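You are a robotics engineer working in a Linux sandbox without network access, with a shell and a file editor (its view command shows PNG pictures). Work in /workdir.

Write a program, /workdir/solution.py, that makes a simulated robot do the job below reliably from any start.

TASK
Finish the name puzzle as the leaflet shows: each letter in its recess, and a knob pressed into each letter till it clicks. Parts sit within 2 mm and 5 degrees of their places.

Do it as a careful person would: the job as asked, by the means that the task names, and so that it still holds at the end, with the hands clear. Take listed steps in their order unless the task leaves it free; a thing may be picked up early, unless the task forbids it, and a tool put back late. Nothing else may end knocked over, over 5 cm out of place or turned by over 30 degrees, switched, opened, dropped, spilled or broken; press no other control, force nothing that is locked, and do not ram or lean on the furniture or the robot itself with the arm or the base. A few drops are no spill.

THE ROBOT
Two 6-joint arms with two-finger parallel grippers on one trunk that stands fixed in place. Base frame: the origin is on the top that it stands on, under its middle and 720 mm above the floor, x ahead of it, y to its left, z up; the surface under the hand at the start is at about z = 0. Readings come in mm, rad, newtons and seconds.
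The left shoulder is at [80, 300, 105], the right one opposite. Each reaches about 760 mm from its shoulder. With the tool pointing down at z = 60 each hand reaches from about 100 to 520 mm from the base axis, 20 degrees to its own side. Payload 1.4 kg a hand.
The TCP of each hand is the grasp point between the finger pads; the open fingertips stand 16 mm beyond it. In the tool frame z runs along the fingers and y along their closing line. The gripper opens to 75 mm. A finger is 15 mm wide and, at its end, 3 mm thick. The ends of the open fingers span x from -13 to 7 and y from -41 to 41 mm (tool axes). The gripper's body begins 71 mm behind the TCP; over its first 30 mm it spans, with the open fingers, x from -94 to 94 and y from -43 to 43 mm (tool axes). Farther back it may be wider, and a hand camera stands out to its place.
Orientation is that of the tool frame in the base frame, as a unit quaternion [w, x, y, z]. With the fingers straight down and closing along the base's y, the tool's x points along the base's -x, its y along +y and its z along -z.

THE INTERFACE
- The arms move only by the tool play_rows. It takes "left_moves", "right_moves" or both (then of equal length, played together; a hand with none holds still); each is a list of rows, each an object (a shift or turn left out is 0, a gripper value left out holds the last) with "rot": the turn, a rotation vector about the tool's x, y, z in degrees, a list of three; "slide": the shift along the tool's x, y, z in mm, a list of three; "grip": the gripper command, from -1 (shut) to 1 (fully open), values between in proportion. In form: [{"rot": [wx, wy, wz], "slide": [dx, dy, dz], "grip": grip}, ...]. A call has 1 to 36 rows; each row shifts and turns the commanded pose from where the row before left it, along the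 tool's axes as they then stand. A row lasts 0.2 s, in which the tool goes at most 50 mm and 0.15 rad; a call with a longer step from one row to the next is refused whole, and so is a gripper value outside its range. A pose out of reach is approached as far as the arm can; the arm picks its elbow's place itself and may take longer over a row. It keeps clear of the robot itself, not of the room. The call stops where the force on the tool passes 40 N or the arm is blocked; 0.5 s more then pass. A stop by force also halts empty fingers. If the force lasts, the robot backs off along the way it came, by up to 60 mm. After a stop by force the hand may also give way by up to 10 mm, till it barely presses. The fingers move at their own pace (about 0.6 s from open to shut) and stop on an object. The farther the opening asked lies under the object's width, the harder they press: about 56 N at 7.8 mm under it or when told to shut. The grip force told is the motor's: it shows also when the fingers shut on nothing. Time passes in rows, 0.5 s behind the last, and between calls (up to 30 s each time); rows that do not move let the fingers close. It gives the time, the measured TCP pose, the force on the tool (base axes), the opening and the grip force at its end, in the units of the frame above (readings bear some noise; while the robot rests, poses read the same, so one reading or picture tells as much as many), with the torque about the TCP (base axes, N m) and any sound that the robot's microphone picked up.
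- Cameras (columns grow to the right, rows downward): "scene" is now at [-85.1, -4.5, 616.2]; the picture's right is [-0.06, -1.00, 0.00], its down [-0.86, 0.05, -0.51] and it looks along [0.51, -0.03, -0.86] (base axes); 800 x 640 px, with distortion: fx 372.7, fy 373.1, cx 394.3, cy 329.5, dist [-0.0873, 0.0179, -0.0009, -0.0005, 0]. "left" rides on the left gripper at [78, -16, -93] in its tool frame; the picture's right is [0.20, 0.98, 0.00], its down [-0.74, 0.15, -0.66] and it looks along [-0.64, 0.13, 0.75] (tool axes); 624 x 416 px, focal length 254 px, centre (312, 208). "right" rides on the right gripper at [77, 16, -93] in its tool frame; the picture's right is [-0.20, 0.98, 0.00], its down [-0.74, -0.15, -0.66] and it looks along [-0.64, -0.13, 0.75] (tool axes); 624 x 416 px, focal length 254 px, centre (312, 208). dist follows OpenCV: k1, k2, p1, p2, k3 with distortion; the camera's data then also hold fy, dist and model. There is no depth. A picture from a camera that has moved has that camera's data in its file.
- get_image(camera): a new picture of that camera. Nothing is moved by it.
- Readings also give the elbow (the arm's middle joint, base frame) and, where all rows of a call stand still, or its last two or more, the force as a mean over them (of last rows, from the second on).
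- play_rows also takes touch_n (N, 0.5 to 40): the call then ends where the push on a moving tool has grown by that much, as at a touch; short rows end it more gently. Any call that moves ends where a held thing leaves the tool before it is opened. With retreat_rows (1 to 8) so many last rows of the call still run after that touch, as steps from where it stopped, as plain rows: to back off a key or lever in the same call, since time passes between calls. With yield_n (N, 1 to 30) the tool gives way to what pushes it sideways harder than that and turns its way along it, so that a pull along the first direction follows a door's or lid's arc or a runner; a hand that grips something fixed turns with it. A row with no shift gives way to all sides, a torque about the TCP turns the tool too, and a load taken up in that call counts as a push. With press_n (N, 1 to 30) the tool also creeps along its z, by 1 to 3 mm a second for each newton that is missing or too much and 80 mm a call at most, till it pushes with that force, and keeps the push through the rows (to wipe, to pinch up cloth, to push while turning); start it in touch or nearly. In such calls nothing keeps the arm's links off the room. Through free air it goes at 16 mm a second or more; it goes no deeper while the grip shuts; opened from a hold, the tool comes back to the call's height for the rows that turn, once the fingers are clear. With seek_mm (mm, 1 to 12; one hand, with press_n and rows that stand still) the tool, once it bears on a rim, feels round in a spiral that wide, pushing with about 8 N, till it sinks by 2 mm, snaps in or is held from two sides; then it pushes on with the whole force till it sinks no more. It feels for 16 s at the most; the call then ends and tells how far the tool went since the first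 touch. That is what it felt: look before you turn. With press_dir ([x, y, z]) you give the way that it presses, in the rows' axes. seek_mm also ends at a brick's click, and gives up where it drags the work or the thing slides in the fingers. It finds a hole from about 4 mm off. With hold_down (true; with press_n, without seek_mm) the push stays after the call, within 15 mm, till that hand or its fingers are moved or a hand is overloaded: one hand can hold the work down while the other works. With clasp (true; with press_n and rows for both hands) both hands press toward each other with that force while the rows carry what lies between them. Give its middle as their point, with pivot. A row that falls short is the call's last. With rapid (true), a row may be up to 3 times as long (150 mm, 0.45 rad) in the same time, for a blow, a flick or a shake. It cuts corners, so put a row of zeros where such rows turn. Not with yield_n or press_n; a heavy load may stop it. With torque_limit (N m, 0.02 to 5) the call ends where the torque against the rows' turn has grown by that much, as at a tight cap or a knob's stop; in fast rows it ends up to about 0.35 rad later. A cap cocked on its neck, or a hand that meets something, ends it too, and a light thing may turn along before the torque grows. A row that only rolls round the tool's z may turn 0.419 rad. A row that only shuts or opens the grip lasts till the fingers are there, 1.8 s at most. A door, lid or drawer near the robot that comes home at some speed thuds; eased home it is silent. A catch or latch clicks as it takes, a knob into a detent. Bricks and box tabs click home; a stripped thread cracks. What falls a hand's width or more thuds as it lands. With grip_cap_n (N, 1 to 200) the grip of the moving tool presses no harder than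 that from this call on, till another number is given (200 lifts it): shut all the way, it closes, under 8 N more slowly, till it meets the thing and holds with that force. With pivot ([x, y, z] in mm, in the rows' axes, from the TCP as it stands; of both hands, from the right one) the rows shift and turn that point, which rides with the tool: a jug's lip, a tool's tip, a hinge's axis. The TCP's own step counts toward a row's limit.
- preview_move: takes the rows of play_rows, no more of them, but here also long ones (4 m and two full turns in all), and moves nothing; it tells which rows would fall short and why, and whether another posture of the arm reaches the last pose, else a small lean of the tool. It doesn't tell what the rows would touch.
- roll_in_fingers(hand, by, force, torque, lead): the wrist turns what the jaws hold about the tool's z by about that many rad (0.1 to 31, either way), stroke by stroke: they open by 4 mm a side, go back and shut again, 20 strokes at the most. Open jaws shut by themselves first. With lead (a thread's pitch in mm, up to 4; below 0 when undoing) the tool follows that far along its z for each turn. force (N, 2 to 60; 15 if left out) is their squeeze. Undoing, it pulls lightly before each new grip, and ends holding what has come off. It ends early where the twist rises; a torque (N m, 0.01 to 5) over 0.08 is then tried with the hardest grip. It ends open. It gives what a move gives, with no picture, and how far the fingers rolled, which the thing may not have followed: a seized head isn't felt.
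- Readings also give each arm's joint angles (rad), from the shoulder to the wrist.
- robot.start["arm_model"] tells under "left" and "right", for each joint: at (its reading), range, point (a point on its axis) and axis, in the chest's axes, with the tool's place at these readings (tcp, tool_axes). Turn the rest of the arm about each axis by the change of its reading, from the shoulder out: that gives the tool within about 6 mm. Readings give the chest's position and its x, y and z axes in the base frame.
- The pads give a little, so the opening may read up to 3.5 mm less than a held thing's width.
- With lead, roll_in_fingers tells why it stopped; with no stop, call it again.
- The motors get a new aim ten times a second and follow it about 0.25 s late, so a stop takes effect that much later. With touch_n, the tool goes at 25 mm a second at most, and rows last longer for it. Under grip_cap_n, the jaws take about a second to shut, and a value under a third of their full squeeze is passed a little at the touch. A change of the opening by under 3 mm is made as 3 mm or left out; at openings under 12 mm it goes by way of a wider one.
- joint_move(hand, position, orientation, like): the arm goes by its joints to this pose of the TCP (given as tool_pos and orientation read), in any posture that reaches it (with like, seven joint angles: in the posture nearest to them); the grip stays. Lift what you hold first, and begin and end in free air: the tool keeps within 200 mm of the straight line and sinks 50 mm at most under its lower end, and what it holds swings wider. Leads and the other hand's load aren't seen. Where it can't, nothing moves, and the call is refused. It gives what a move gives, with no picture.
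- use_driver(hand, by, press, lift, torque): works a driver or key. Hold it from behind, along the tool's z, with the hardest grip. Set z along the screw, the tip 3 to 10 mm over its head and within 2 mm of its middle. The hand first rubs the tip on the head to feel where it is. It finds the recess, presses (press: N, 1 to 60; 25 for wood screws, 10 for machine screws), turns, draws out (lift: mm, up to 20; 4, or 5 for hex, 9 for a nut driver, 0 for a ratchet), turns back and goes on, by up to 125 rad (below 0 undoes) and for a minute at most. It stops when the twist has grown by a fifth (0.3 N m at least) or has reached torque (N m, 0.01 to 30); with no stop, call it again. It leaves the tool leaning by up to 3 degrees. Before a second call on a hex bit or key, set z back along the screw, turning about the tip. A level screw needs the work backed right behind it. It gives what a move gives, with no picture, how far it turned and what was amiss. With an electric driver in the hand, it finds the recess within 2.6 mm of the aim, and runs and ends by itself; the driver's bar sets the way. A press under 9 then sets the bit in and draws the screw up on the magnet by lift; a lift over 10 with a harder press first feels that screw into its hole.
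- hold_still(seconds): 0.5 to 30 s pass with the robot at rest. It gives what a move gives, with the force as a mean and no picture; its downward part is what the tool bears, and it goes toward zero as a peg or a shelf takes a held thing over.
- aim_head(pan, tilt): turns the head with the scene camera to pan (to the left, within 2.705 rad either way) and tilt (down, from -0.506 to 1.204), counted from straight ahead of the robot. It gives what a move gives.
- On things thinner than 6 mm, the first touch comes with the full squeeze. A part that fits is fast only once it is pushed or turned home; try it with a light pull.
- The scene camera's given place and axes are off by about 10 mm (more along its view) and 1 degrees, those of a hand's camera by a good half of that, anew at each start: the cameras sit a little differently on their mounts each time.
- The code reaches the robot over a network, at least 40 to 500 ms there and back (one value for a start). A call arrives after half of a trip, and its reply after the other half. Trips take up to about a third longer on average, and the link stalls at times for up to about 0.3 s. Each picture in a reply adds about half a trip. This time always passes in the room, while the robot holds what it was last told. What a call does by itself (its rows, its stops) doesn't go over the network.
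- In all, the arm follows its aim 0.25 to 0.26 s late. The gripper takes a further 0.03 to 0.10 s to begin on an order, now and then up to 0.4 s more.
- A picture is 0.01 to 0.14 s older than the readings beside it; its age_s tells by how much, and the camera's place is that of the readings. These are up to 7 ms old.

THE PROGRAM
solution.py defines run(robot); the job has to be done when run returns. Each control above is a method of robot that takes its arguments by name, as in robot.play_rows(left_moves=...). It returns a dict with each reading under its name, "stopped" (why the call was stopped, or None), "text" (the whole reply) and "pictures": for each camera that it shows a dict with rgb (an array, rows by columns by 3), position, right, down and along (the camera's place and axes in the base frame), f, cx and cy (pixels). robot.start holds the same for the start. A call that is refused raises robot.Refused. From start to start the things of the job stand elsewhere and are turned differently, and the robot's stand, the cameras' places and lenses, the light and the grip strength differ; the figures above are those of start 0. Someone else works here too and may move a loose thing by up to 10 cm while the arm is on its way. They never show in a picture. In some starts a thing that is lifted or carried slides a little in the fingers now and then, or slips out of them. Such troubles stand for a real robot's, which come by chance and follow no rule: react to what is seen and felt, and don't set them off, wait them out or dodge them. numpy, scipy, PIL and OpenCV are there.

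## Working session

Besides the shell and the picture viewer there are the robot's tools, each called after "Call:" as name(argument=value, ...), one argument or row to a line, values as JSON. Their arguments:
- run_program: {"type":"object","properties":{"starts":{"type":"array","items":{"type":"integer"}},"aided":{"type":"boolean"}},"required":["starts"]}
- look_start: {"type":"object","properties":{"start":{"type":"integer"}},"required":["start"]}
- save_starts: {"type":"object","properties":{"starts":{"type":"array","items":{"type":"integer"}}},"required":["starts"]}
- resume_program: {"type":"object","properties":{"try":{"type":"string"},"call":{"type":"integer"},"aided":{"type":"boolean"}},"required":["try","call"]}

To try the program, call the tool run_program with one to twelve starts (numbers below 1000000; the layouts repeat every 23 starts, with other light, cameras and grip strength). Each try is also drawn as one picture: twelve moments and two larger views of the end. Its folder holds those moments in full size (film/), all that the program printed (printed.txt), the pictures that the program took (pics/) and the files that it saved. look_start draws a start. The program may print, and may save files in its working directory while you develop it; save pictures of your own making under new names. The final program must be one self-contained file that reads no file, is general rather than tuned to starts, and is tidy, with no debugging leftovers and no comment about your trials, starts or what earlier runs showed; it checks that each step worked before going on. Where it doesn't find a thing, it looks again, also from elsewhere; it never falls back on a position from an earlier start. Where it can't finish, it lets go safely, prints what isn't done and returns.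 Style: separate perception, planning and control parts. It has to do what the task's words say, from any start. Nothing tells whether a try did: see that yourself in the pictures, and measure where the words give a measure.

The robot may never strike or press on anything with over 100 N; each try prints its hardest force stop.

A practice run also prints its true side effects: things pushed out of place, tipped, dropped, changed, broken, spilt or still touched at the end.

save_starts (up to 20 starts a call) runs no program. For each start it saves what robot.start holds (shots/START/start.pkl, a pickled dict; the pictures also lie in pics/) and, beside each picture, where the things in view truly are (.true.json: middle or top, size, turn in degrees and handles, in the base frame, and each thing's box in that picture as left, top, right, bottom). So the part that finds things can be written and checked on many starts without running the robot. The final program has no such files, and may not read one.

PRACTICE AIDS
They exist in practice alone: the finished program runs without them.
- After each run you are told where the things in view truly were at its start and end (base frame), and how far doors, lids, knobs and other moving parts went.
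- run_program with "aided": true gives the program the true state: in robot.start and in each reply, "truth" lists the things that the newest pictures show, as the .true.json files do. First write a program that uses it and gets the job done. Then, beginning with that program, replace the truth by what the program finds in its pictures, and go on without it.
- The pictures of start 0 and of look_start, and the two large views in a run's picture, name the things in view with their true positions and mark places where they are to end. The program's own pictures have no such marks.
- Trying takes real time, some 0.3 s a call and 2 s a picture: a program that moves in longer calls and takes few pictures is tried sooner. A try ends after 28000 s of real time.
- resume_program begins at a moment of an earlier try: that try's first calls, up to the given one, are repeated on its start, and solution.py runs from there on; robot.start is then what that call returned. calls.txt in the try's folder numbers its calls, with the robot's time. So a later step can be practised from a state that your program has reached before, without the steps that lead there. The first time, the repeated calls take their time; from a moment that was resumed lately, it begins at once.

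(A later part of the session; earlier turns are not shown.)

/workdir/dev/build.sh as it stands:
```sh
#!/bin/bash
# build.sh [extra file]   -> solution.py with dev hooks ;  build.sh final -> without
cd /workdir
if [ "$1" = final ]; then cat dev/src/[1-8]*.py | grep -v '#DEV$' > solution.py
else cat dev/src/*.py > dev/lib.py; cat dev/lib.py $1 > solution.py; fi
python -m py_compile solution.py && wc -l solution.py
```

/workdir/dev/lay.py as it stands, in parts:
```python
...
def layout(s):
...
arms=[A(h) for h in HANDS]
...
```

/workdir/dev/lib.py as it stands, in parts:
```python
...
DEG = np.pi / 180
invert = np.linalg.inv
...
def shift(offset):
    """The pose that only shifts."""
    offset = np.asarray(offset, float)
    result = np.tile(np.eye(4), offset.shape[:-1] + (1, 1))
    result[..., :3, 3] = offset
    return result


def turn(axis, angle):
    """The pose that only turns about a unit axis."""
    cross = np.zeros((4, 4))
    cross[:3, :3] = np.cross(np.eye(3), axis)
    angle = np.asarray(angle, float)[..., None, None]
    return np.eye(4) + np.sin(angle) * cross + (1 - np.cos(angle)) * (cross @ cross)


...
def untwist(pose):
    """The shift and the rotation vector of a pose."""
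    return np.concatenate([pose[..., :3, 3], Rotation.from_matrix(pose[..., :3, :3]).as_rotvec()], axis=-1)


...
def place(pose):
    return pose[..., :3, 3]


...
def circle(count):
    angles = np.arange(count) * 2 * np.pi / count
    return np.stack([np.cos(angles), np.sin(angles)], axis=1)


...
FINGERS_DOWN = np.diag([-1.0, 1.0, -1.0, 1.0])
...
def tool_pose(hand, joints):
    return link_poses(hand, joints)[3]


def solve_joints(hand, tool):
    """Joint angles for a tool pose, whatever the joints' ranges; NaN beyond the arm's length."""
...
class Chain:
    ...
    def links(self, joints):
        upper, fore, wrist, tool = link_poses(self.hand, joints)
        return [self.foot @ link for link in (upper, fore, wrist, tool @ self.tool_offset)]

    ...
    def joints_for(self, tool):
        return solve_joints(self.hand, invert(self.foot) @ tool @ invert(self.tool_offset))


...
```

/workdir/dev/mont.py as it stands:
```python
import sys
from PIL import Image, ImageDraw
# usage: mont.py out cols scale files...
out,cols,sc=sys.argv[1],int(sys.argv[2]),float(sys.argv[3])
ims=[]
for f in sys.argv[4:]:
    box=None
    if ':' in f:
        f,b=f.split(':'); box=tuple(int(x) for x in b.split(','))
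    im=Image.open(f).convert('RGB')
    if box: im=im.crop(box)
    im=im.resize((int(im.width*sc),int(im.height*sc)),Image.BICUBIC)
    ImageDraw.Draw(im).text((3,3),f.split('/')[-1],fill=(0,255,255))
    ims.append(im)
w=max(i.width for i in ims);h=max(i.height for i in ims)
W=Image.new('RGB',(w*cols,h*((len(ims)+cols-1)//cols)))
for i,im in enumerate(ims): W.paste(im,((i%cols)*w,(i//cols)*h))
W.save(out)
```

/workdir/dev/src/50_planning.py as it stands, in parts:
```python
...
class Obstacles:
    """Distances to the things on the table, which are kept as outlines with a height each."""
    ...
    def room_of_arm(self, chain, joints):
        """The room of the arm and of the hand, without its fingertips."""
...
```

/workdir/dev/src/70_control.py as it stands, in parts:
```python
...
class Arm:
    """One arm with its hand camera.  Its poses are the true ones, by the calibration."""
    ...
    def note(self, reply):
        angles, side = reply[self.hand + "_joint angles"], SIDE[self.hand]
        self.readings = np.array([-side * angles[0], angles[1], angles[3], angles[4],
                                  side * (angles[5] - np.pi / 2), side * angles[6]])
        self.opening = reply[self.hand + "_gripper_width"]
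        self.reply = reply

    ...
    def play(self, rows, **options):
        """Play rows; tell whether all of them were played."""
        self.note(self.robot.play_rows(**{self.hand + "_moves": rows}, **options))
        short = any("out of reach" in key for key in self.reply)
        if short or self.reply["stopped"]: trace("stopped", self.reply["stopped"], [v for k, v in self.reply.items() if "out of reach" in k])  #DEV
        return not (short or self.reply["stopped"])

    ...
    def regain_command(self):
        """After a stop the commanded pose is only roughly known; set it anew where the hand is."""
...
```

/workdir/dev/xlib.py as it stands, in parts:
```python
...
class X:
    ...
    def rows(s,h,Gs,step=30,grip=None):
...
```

View /workdir/dev/m1.png

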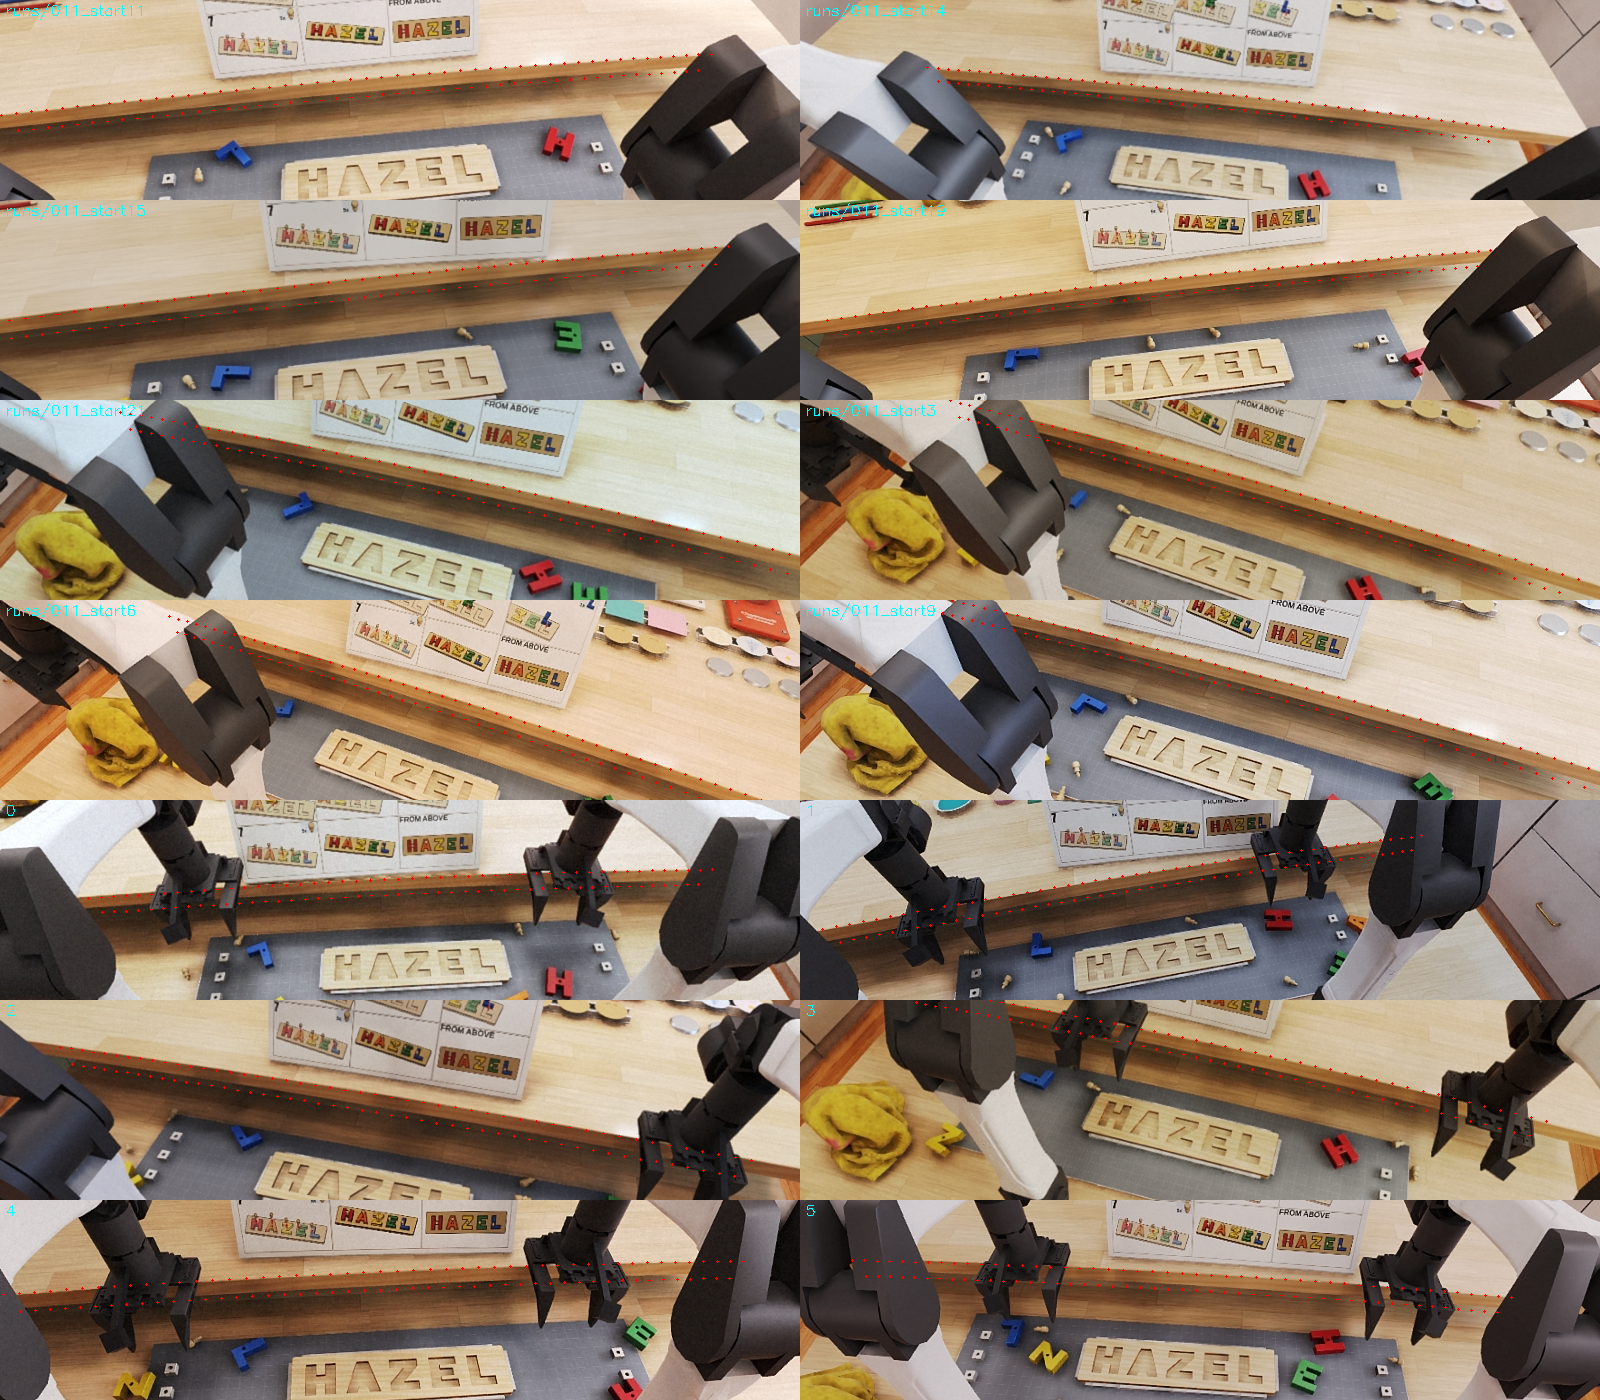

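```bash
cd /workdir; python dev/mont.py dev/m2.png 3 0.9 runs/012_start10/v/0{15..23}.png; python - <<'EOF'
import pickle,numpy as np
np.set_printoptions(precision=1,suppress=True,linewidth=200)
P=pickle.load(open('runs/012_start10/log.pkl','rb'))['plays']
last=None
for h,n,tg,cmd,rd,d,j in P:
    if last is not None and n<5: print(n,'dcmd',(cmd-last[0])*1e3,'dq',(rd-last[1])*1e3,'lead',(cmd-rd)*1e3)
    elif n>=5: print('--',n,h,'lead',(cmd-rd)*1e3) if P.index((h,n,tg,cmd,rd,d,j)) > 16 else 0 if False else None
    last=cmd,rd
EOF
```

```text
Traceback (most recent call last):
  File "<stdin>", line 7, in <module>
ValueError: The truth value of an array with more than one element is ambiguous. Use a.any() or a.all()
```

View /workdir/dev/m2.png

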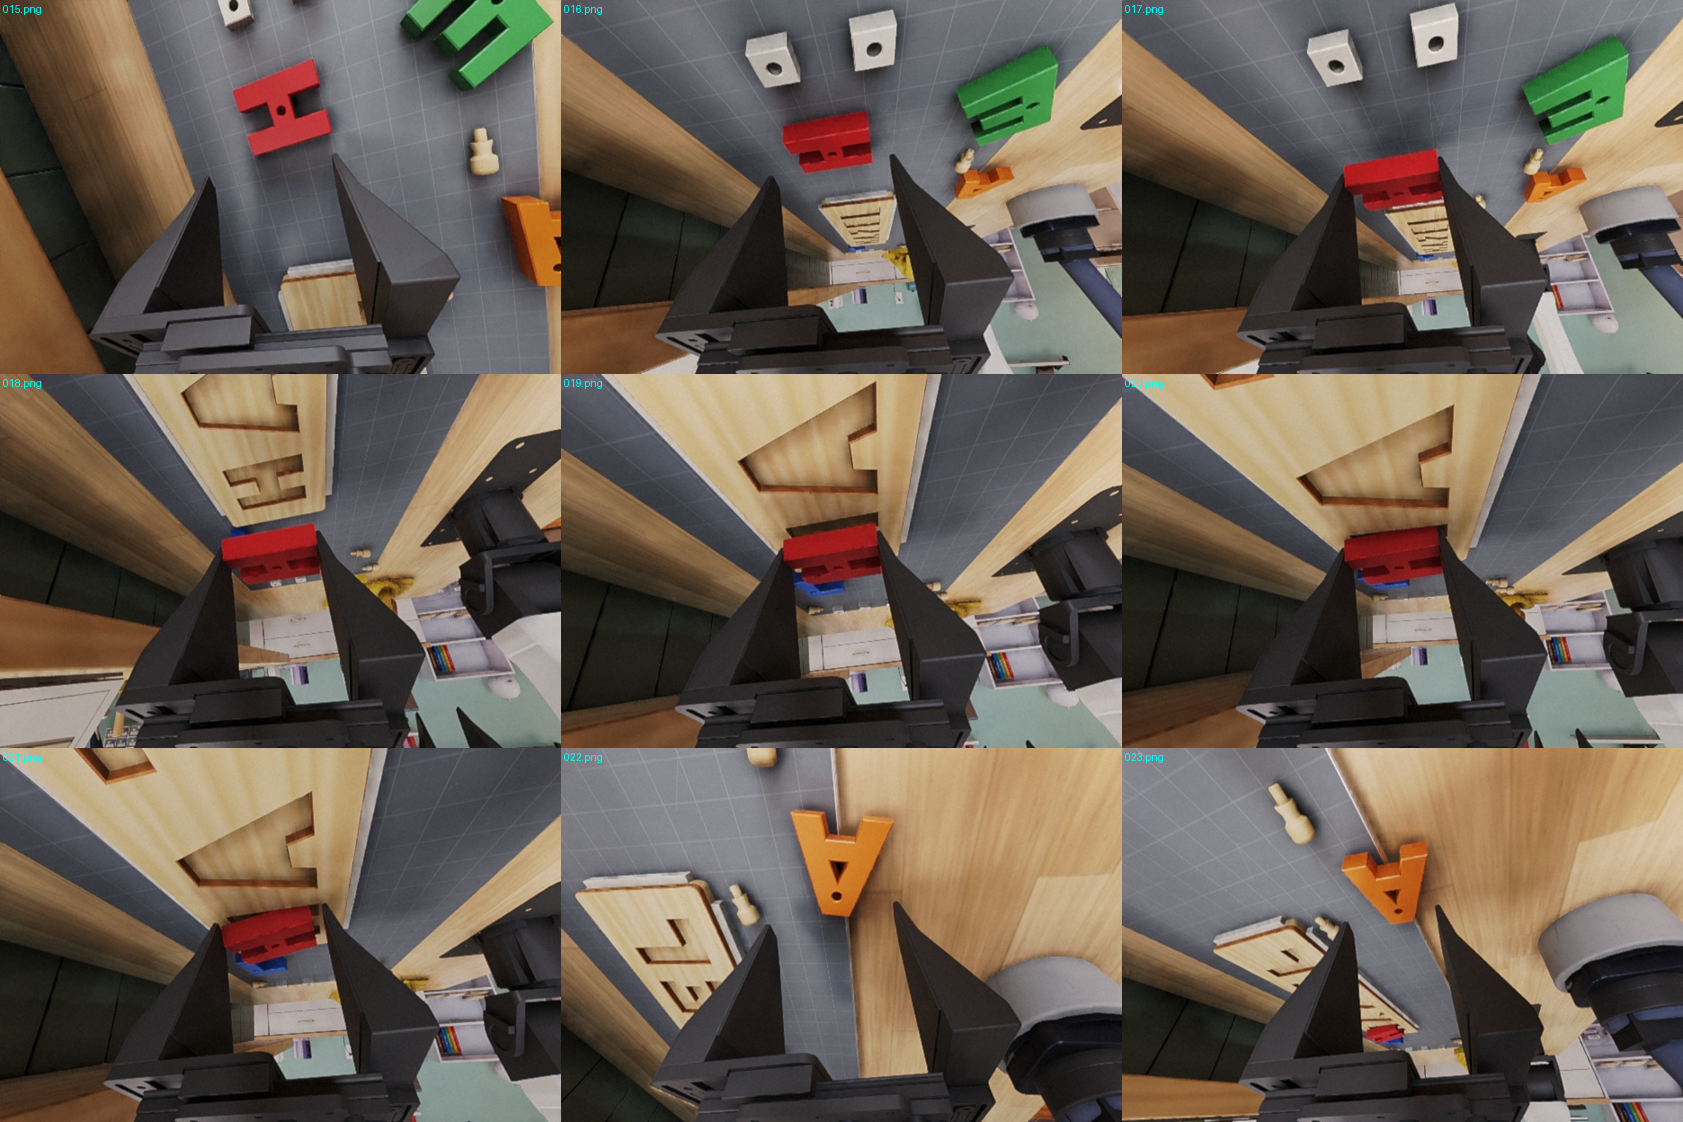

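```bash
cd /workdir; python - <<'EOF'
import pickle,numpy as np
np.set_printoptions(precision=1,suppress=True,linewidth=200,formatter={'float':'{:6.1f}'.format})
P=pickle.load(open('runs/012_start10/log.pkl','rb'))['plays']
last=None
for i,(h,n,tg,cmd,rd,d,j) in enumerate(P):
    if i>16 and last is not None and n<8: print(n,'dcmd',(cmd-last[0])*1e3,'dq',(rd-last[1])*1e3,'lead',(cmd-rd)*1e3)
    elif i>16: print('--',n,h,'lead',(cmd-rd)*1e3)
    last=cmd,rd
EOF
```

```text
-- 25 right lead [  -1.3  -16.4   13.2  -14.4  -11.0    6.3]
-- 17 right lead [  -6.3   -9.6    7.9   -9.6   11.8   10.0]
3 dcmd [  58.0   45.1   47.8  -94.0  -60.5  -82.7] dq [  51.0   31.0   47.0  -94.0  -39.0  -71.0] lead [   0.6    4.5    8.7   -9.5   -9.7   -1.7]
1 dcmd [ -13.0  -30.6    0.8   -0.0   -5.6   18.2] dq [  -7.0   -7.0    0.0    0.0   -5.0   13.0] lead [  -5.4  -19.0    9.6   -9.5  -10.3    3.5]
2 dcmd [  14.7   38.9   34.8  -51.9   -0.6  -25.1] dq [   5.0    9.0   35.0  -48.0    0.0  -12.0] lead [   4.3   10.9    9.3  -13.5  -10.9   -9.5]
1 dcmd [   2.3    8.1    0.0   -3.9   -0.6   16.9] dq [   4.0   12.0    2.0   -8.0    0.0    0.0] lead [   2.6    7.0    7.3   -9.4  -11.5    7.4]
1 dcmd [ -14.7  -26.6  -22.2   22.5   -0.6    3.1] dq [  -7.0  -10.0   -5.0    5.0   -3.0    6.0] lead [  -5.1   -9.6   -9.9    8.1   -9.0    4.4]
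1 dcmd [   0.0   28.1   22.8  -18.9   19.1  -19.1] dq [  -2.0    5.0    7.0   -4.0    5.0   -9.0] lead [  -3.1   13.5    5.9   -6.9    5.0   -5.6]
3 dcmd [  -3.1  -60.5 -107.7  147.0   -0.0   -2.2] dq [  -2.0  -42.0  -84.0  123.0    0.0   -5.0] lead [  -4.2   -5.0  -17.8   17.2    5.0   -2.8]
-- 21 right lead [   5.9    5.7    5.2  -17.0  -15.1   -9.3]
6 dcmd [ -12.1   -7.6  208.0 -163.7   19.9   35.6] dq [  -5.0   -5.0  218.0 -177.0    3.0   21.0] lead [  -1.2    3.1   -4.9   -3.7    1.8    5.3]
2 dcmd [  12.9  -25.2  -50.0   31.7    1.0    0.7] dq [   7.0   -4.0  -44.0   23.0    0.0    0.0] lead [   4.7  -18.1  -10.9    5.1    2.8    6.0]
1 dcmd [ -14.9   23.3   34.0  -27.7    1.1    0.7] dq [  -7.0    2.0    7.0   -9.0    0.0    4.0] lead [  -3.3    3.2   16.1  -13.6    3.9    2.7]
1 dcmd [   0.0  -23.2    7.0   -0.7    1.1  -19.4] dq [  -3.0   -4.0   21.0   -5.0    4.0  -11.0] lead [  -0.3  -16.0    2.0   -9.3    1.0   -5.7]
1 dcmd [  16.1   25.9   21.7  -32.0  -19.6   21.6] dq [   8.0    2.0   13.0  -30.0  -12.0    9.0] lead [   7.9    8.0   10.8  -11.3   -6.6    6.9]
1 dcmd [   0.0    2.0    8.7   -2.0   25.1  -17.5] dq [   2.0    0.0   19.0   -7.0   14.0   -4.0] lead [   5.9    9.9    0.5   -6.3    4.5   -6.6]
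1 dcmd [ -14.2    2.0  -30.3   23.4  -21.6    0.0] dq [  -5.0    5.0  -35.0   21.0   -9.0    0.0] lead [  -3.3    6.9    5.2   -3.9   -8.0   -6.6]
1 dcmd [  -1.7  -25.7   44.7  -34.0   20.1    0.0] dq [  -2.0   -3.0   33.0  -22.0    3.0   -1.0] lead [  -3.0  -15.8   17.0  -15.9    9.0   -5.6]
1 dcmd [   0.0   -0.7  -28.3   24.3    1.1   17.6] dq [   0.0   -5.0   -4.0    8.0    4.0    7.0] lead [  -3.0  -11.5   -7.3    0.4    6.2    4.9]
1 dcmd [   0.0   27.0   -4.3  -20.0  -19.6  -19.6] dq [  -2.0    3.0  -13.0   -1.0   -4.0   -7.0] lead [  -1.0   12.4    1.4  -18.6   -9.4   -7.6]
3 dcmd [   8.8 -141.2  157.6 -141.7  -37.3  -10.8] dq [  18.0  -80.0  183.0 -152.0  -42.0  -28.0] lead [ -10.2  -48.7  -23.9   -8.2   -4.7    9.6]
-- 14 right lead [   5.5   -2.3   -5.9   18.4  -12.6   -8.9]
-- 8 right lead [  -5.4   -6.4    3.1   -9.3    8.9   -7.6]
3 dcmd [  12.9   65.3   45.6  -83.4    9.3   -1.6] dq [   7.0   58.0   35.0  -79.0    7.0   -3.0] lead [   0.5    0.9   13.7  -13.7   11.2   -6.3]
2 dcmd [ -14.0    2.8   48.3  -60.0    2.1   16.8] dq [ -11.0    3.0   47.0  -57.0    3.0    3.0] lead [  -2.5    0.7   15.0  -16.7   10.3    7.6]
1 dcmd [  18.4   -0.0    1.3   -3.0  -17.5    0.0] dq [   9.0    0.0    4.0   -2.0   -3.0    2.0] lead [   6.9    0.7   12.3  -17.7   -4.2    5.6]
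1 dcmd [   1.6   -0.0  -22.7   -1.0   18.1  -18.3] dq [   5.0   -2.0   -6.0    0.0    5.0   -7.0] lead [   3.5    2.7   -4.3  -18.7    9.0   -5.7]
1 dcmd [ -16.6    1.9   23.3   -1.0  -19.5   18.9] dq [  -7.0    2.0    7.0    0.0   -3.0    7.0] lead [  -6.1    2.6   12.0  -19.7   -7.6    6.2]
3 dcmd [  -4.0  -63.5 -115.3  152.4   -0.0    3.8] dq [  -5.0  -54.0 -103.0  134.0    1.0    3.0] lead [  -5.1   -6.9   -0.2   -1.2   -8.6    6.9]
```

```bash
cd /workdir; python - <<'EOF'
def sub(f,a,b,n=1):
    s=open(f).read(); assert a in s,(f,a); open(f,'w').write(s.replace(a,b) if n==0 else s.replace(a,b,n))
sub('dev/src/70_control.py','''        self.readings = np.array([-side * angles[0], angles[1], angles[3], angles[4],
                                  side * (angles[5] - np.pi / 2), side * angles[6]])
''','''        pose = tool_pose(self.hand, np.array([-side * angles[0], angles[1], angles[3], angles[4],
                                              side * (angles[5] - np.pi / 2), side * angles[6]]))
        self.residual = pose[:3, 3] - reply[self.hand + "_tool_pos"]  #DEV
        pose[:3, 3] = reply[self.hand + "_tool_pos"]  # it is read more finely than the joints
        self.readings = solve_joints(self.hand, pose)
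''')
EOF
cat > dev/e7.py <<'EOF'
def run(robot):
    arm=Arm(robot,'left'); arm.regain_command(); R=[]
    def go(cmds,tag):
        poses = tool_pose(arm.hand, np.vstack([arm.command, cmds]))
        arm.play([{"slide": s[:3].tolist(), "rot": (s[3:] / DEG).tolist()} for s in untwist(invert(poses[:-1]) @ poses[1:])]); arm.command=cmds[-1]
        R.append((tag,len(cmds),arm.command,arm.readings,arm.residual,arm.reply['time_s'],arm.reply['left_contact_force']))
    for k,(p,yaw) in enumerate([((280,150,75),-0.3),((280,-90,75),-0.9)]):
        q=solve_joints('left',shift(p)@turn(Z,yaw)@FINGERS_DOWN@turn(Y,0.15)); go(np.linspace(arm.command,q,21)[1:],'go')
        for i in range(3): go([arm.command],'rest')
        d=np.array([1,1,1,-1,1,1])*1e-3
        for sgn,n in ((1,16),(-1,24),(1,24)):
            for i in range(n): go([arm.command+sgn*1.5*d],'step')
            for i in range(2): go([arm.command],'rest')
        for sgn,size,n in ((1,6,6),(1,3,6),(1,6,2),(-1,30,10),(-1,6,6),(-1,3,3),(-1,6,2),(1,30,10),(1,3,3)):
            go(np.linspace(arm.command,arm.command+sgn*size*d,n+1)[1:],'ramp'); go([arm.command],'rest')
        for j in range(3):
            go(np.linspace(arm.command,arm.command+(-1)**j*20*d,5)[1:],'ramp')
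            c=arm.command; go([c+(-1)**i*a*np.array([.5,1,1,-1,1,.8])*1e-3 for i,a in enumerate(np.linspace(30,8,14))]+[c,c],'dither')
    pickle.dump(R,open('r.pkl','wb'))
EOF
dev/build.sh dev/e7.py
```

```text
1399 solution.py
```

Call:
run_program(
  starts=[10],
)

```text
start 10: the program crashed; ended at 99 s after 99 calls; force stops 0; side effects: name puzzle leaflet is still touched; picture: runs/013_start10/film.png
truly, at the start (base frame, mm): puzzle letter middle [302.0, -254.0, 14.0], turned -88.0 degrees; puzzle letter middle [157.0, -130.0, 14.0], turned -9.0 degrees; puzzle letter middle [198.0, 499.0, 11.0], turned -24.0 degrees; puzzle letter middle [189.0, -269.0, 14.0], turned 30.0 degrees; puzzle letter middle [329.0, 270.0, 14.0], turned -175.0 degrees; puzzle knob middle [368.0, 394.0, 12.0], turned 80.0 degrees; puzzle knob middle [196.0, 356.0, 12.0], turned 53.0 degrees; puzzle knob middle [225.0, -108.0, 12.0], turned -135.0 degrees; puzzle knob middle [188.0, -196.0, 12.0], turned -151.0 degrees; name puzzle base middle [295.0, 50.0, 12.0], turned -90.0 degrees; project board middle [275.0, 50.0, 8.0], turned -90.0 degrees; leaflet middle [516.0, -1.0, 273.0], turned -92.0 degrees; yellow t-shirt middle [140.0, 640.0, 32.0], its own corners (two of the hem, then the upper outer ends) [[144.0, 561.0, 1.0], [141.0, 633.0, 1.0], [244.0, 679.0, 1.0], [65.0, 579.0, 1.0]], the middle of its top edge [165.0, 734.0, 2.0], 21% lying open; filled resin mould middle [700.0, 330.0, 146.0], turned 90.0 degrees; gift tag rack middle [715.0, -260.0, 147.0], turned 90.0 degrees; round gift tag middle [715.0, -332.0, 154.0], turned 90.0 degrees
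truly, at the end (base frame, mm): puzzle letter middle [302.0, -254.0, 14.0], turned -88.0 degrees; puzzle letter middle [157.0, -130.0, 14.0], turned -9.0 degrees; puzzle letter middle [198.0, 499.0, 11.0], turned -24.0 degrees; puzzle letter middle [189.0, -269.0, 14.0], turned 30.0 degrees; puzzle letter middle [329.0, 270.0, 14.0], turned -175.0 degrees; puzzle knob middle [368.0, 394.0, 12.0], turned 80.0 degrees; puzzle knob middle [168.0, 425.0, 12.0], turned 75.0 degrees; puzzle knob middle [225.0, -108.0, 12.0], turned -135.0 degrees; puzzle knob middle [188.0, -196.0, 12.0], turned -151.0 degrees; name puzzle base middle [295.0, 50.0, 12.0], turned -90.0 degrees; project board middle [275.0, 50.0, 8.0], turned -90.0 degrees; leaflet middle [516.0, -1.0, 273.0], turned -92.0 degrees; gift tag rack middle [715.0, -260.0, 147.0], turned 90.0 degrees; round gift tag middle [715.0, -332.0, 154.0], turned 90.0 degrees
  r = _umath_linalg.det(a, signature=signature)
Traceback (most recent call last):
  File "solution.py", line 1388, in run
    q=solve_joints('left',shift(p)@turn(Z,yaw)@FINGERS_DOWN@turn(Y,0.15)); go(np.linspace(arm.command,q,21)[1:],'go')
                                                                           ~~^^^^^^^^^^^^^^^^^^^^^^^^^^^^^^^^^^^^^^^^
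  File "solution.py", line 1385, in go
    arm.play([{"slide": s[:3].tolist(), "rot": (s[3:] / DEG).tolist()} for s in untwist(invert(poses[:-1]) @ poses[1:])]); arm.command=cmds[-1]
                                                                                ~~~~~~~^^^^^^^^^^^^^^^^^^^^^^^^^^^^^^^^
  File "solution.py", line 58, in untwist
    return np.concatenate([pose[..., :3, 3], Rotation.from_matrix(pose[..., :3, :3]).as_rotvec()], axis=-1)
                                             ~~~~~~~~~~~~~~~~~~~~^^^^^^^^^^^^^^^^^^^
  File "scipy/spatial/transform/_rotation.pyx", line 1159, in scipy.spatial.transform._rotation.Rotation.from_matrix
numpy.linalg.LinAlgError: SVD did not converge
```

```bash
cd /workdir; cat > dev/p1.py <<'EOF'
import pickle,sys,numpy as np,cv2
R=pickle.load(open(sys.argv[1]+'/r.pkl','rb')); print(np.abs([r[4] for r in R]).max(0),len(R))
idx=[i for i,r in enumerate(R) if r[0]=='go']+[len(R)]
cols=[]
for a,b in zip(idx,idx[1:]):
    C=np.array([r[2] for r in R[a:b]]);Q=np.array([r[3] for r in R[a:b]]); rows=[]
    for j in range(6):
        im=np.full((230,900,3),255,np.uint8); m=(C[:,j].max()+C[:,j].min())/2
        for g in range(-30,31,5): cv2.line(im,(0,115+int(g*3.6)),(900,115+int(g*3.6)),(225,225,225))
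        for A,col in ((C,(0,0,255)),(Q,(0,0,0))):
            pts=np.c_[10+np.arange(b-a)*8.6,115-(A[:,j]-m)*3600].round().astype(np.int32); cv2.polylines(im,[pts],False,col)
            for p,r in zip(pts,R[a:b]): cv2.circle(im,tuple(p.tolist()),2,{'rest':(0,200,0),'dither':(255,0,0)}.get(r[0],col),-1)
        cv2.putText(im,'yaw shoulder elbow pitch side roll'.split()[j],(5,15),0,.5,(0,0,0)); rows.append(im)
    cols.append(np.vstack(rows))
cv2.imwrite('dev/m1.png',np.hstack(cols))
EOF
python dev/p1.py $(ls -d runs/* | tail -1)
```

```text
Traceback (most recent call last):
  File "/workdir/dev/p1.py", line 2, in <module>
    R=pickle.load(open(sys.argv[1]+'/r.pkl','rb')); print(np.abs([r[4] for r in R]).max(0),len(R))
                  ~~~~^^^^^^^^^^^^^^^^^^^^^^^^^^^
FileNotFoundError: [Errno 2] No such file or directory: 'runs/013_start10/r.pkl'
```

View /workdir/dev/m1.png

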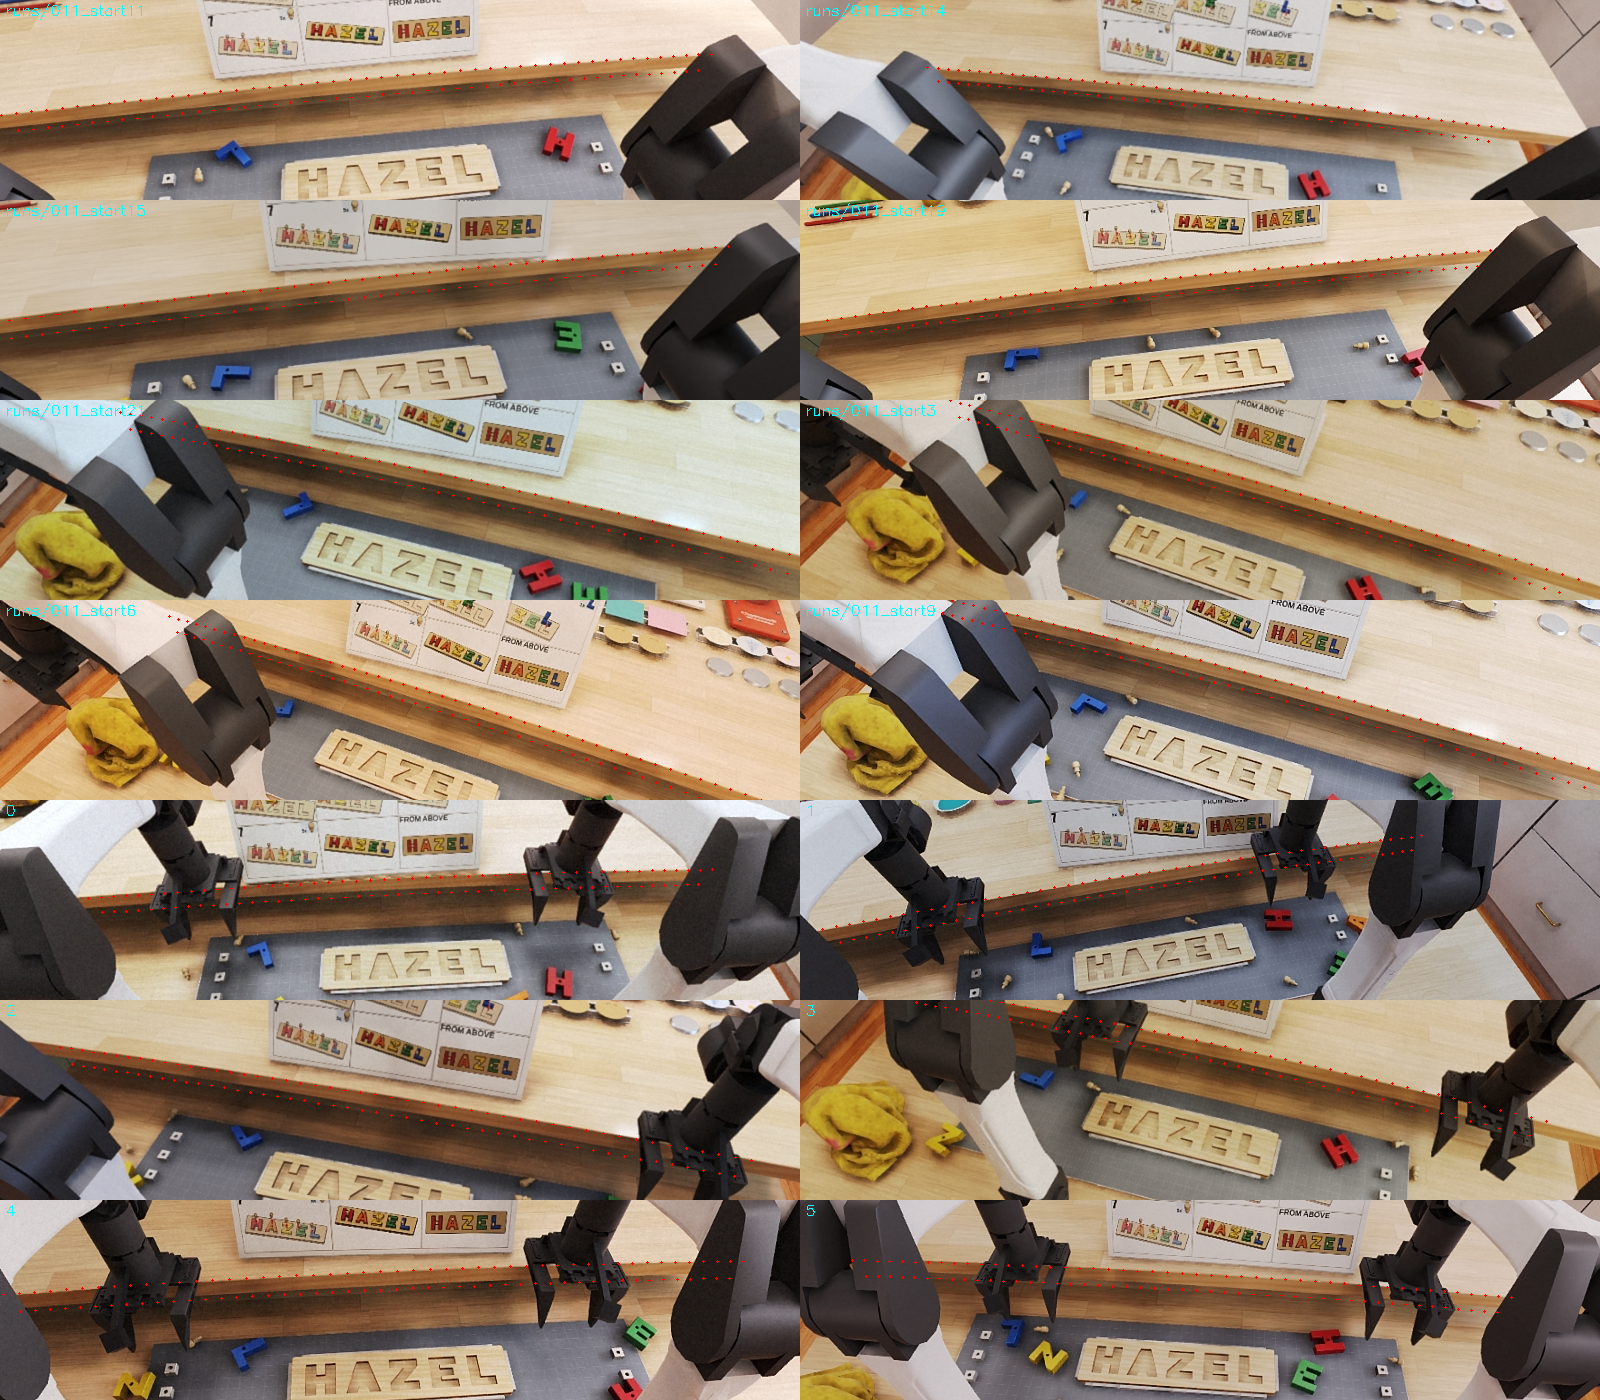

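View /workdir/runs/013_start10/film.png

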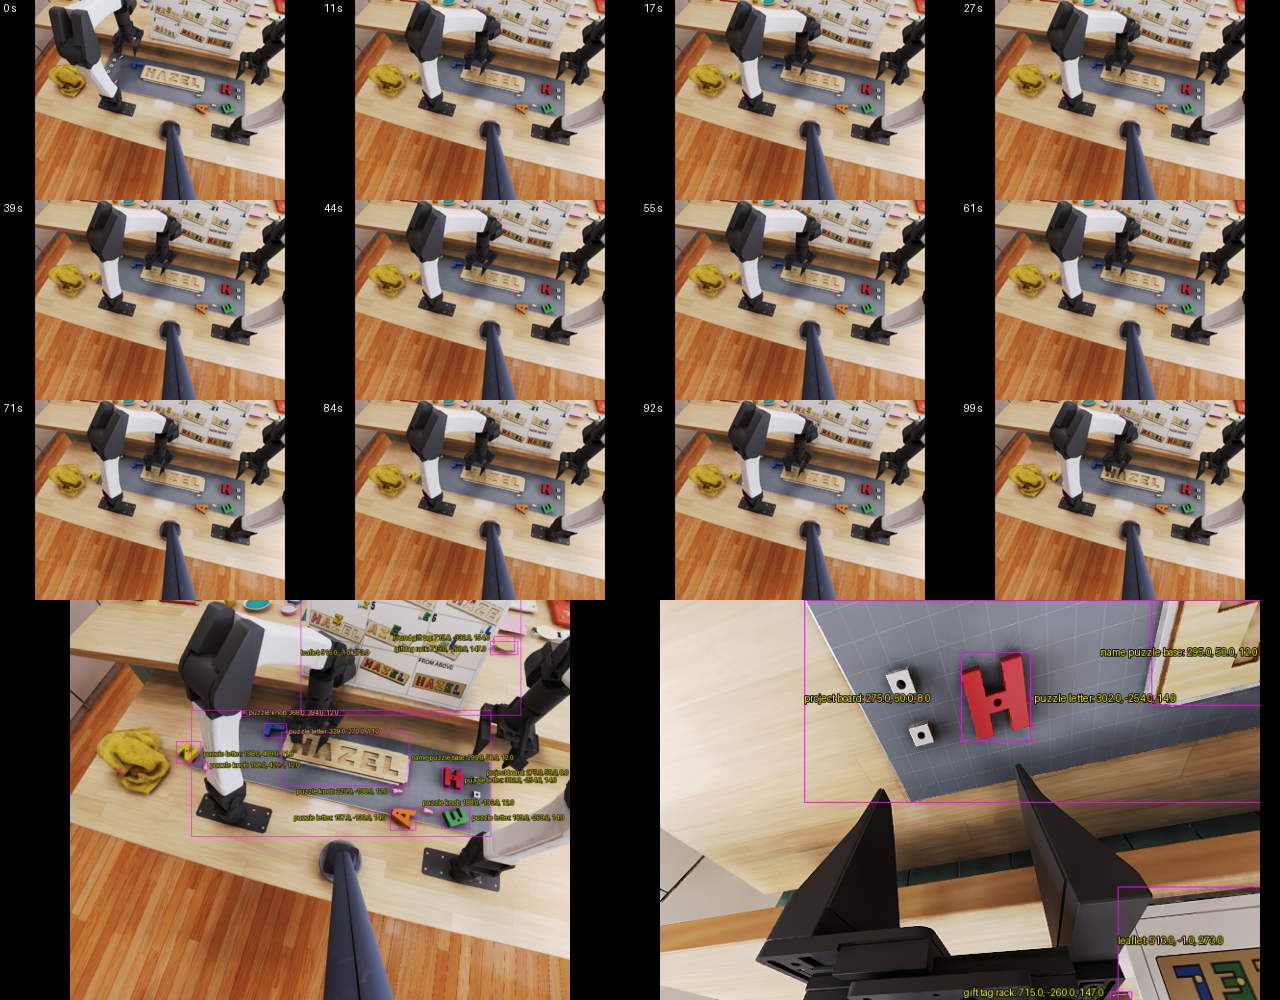

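```bash
cd /workdir; cat runs/013_start10/trace.txt | cut -c1-300 | head; python - <<'EOF'
import sys; sys.path.insert(0,'dev')
from lay import *
W=layout(10);O=Obstacles(W);c=arms[0].chain
q=c.joints_for(shift((280,150,75))@turn(Z,-.3)@FINGERS_DOWN@turn(Y,0.15)); print(q,O.room_of_arm(c,q[None]),[place(l) for l in c.links(q)])
EOF
```

```text
[0] stopped stopped in row 3 (left hand): the arm was blocked; the commanded pose is now the measured one []
[-0.54  0.29  1.73  1.27 -0.04  0.24] [4.73] [array([ 77.18, 289.75, 105.  ]), array([142.52, 250.77, 357.8 ]), array([345.3 , 129.8 , 232.86]), array([280., 150.,  75.])]
```

```bash
cd /workdir; sed -i 's/\[((280,150,75),-0.3),((280,-90,75),-0.9)\]/[((230,150,85),-0.6),((240,-60,85),-1.0)]/; s/@turn(Y,0.15)//' dev/e7.py; dev/build.sh dev/e7.py; rm dev/m1.png
```

```text
1399 solution.py
```

Call:
run_program(
  starts=[10],
)

```text
start 10: the program ran to its end; ended at 204 s after 197 calls; force stops 0; side effects: none; picture: runs/014_start10/film.png
truly, at the start (base frame, mm): puzzle letter middle [302.0, -254.0, 14.0], turned -88.0 degrees; puzzle letter middle [157.0, -130.0, 14.0], turned -9.0 degrees; puzzle letter middle [198.0, 499.0, 11.0], turned -24.0 degrees; puzzle letter middle [189.0, -269.0, 14.0], turned 30.0 degrees; puzzle letter middle [329.0, 270.0, 14.0], turned -175.0 degrees; puzzle knob middle [368.0, 394.0, 12.0], turned 80.0 degrees; puzzle knob middle [196.0, 356.0, 12.0], turned 53.0 degrees; puzzle knob middle [225.0, -108.0, 12.0], turned -135.0 degrees; puzzle knob middle [188.0, -196.0, 12.0], turned -151.0 degrees; name puzzle base middle [295.0, 50.0, 12.0], turned -90.0 degrees; project board middle [275.0, 50.0, 8.0], turned -90.0 degrees; leaflet middle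 [516.0, -1.0, 273.0], turned -92.0 degrees; yellow t-shirt middle [140.0, 640.0, 32.0], its own corners (two of the hem, then the upper outer ends) [[144.0, 561.0, 1.0], [141.0, 633.0, 1.0], [244.0, 679.0, 1.0], [65.0, 579.0, 1.0]], the middle of its top edge [165.0, 734.0, 2.0], 21% lying open; filled resin mould middle [700.0, 330.0, 146.0], turned 90.0 degrees; gift tag rack middle [715.0, -260.0, 147.0], turned 90.0 degrees; round gift tag middle [715.0, -332.0, 154.0], turned 90.0 degrees
truly, at the end (base frame, mm): puzzle letter middle [302.0, -254.0, 14.0], turned -88.0 degrees; puzzle letter middle [157.0, -130.0, 14.0], turned -9.0 degrees; puzzle letter middle [198.0, 499.0, 11.0], turned -24.0 degrees; puzzle letter middle [189.0, -269.0, 14.0], turned 30.0 degrees; puzzle letter middle [329.0, 270.0, 14.0], turned -175.0 degrees; puzzle knob middle [368.0, 394.0, 12.0], turned 80.0 degrees; puzzle knob middle [168.0, 425.0, 12.0], turned 75.0 degrees; puzzle knob middle [196.0, 356.0, 12.0], turned 53.0 degrees; puzzle knob middle [225.0, -108.0, 12.0], turned -135.0 degrees; puzzle knob middle [188.0, -196.0, 12.0], turned -151.0 degrees; name puzzle base middle [295.0, 50.0, 12.0], turned -90.0 degrees; project board middle [275.0, 50.0, 8.0], turned -90.0 degrees; leaflet middle [516.0, -1.0, 273.0], turned -92.0 degrees; gift tag rack middle [715.0, -260.0, 147.0], turned 90.0 degrees; round gift tag middle [715.0, -332.0, 154.0], turned 90.0 degrees
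```

```bash
cd /workdir; python dev/p1.py $(ls -d runs/* | tail -1)
```

```text
[0.68060126 0.61641755 0.80549606] 196
```

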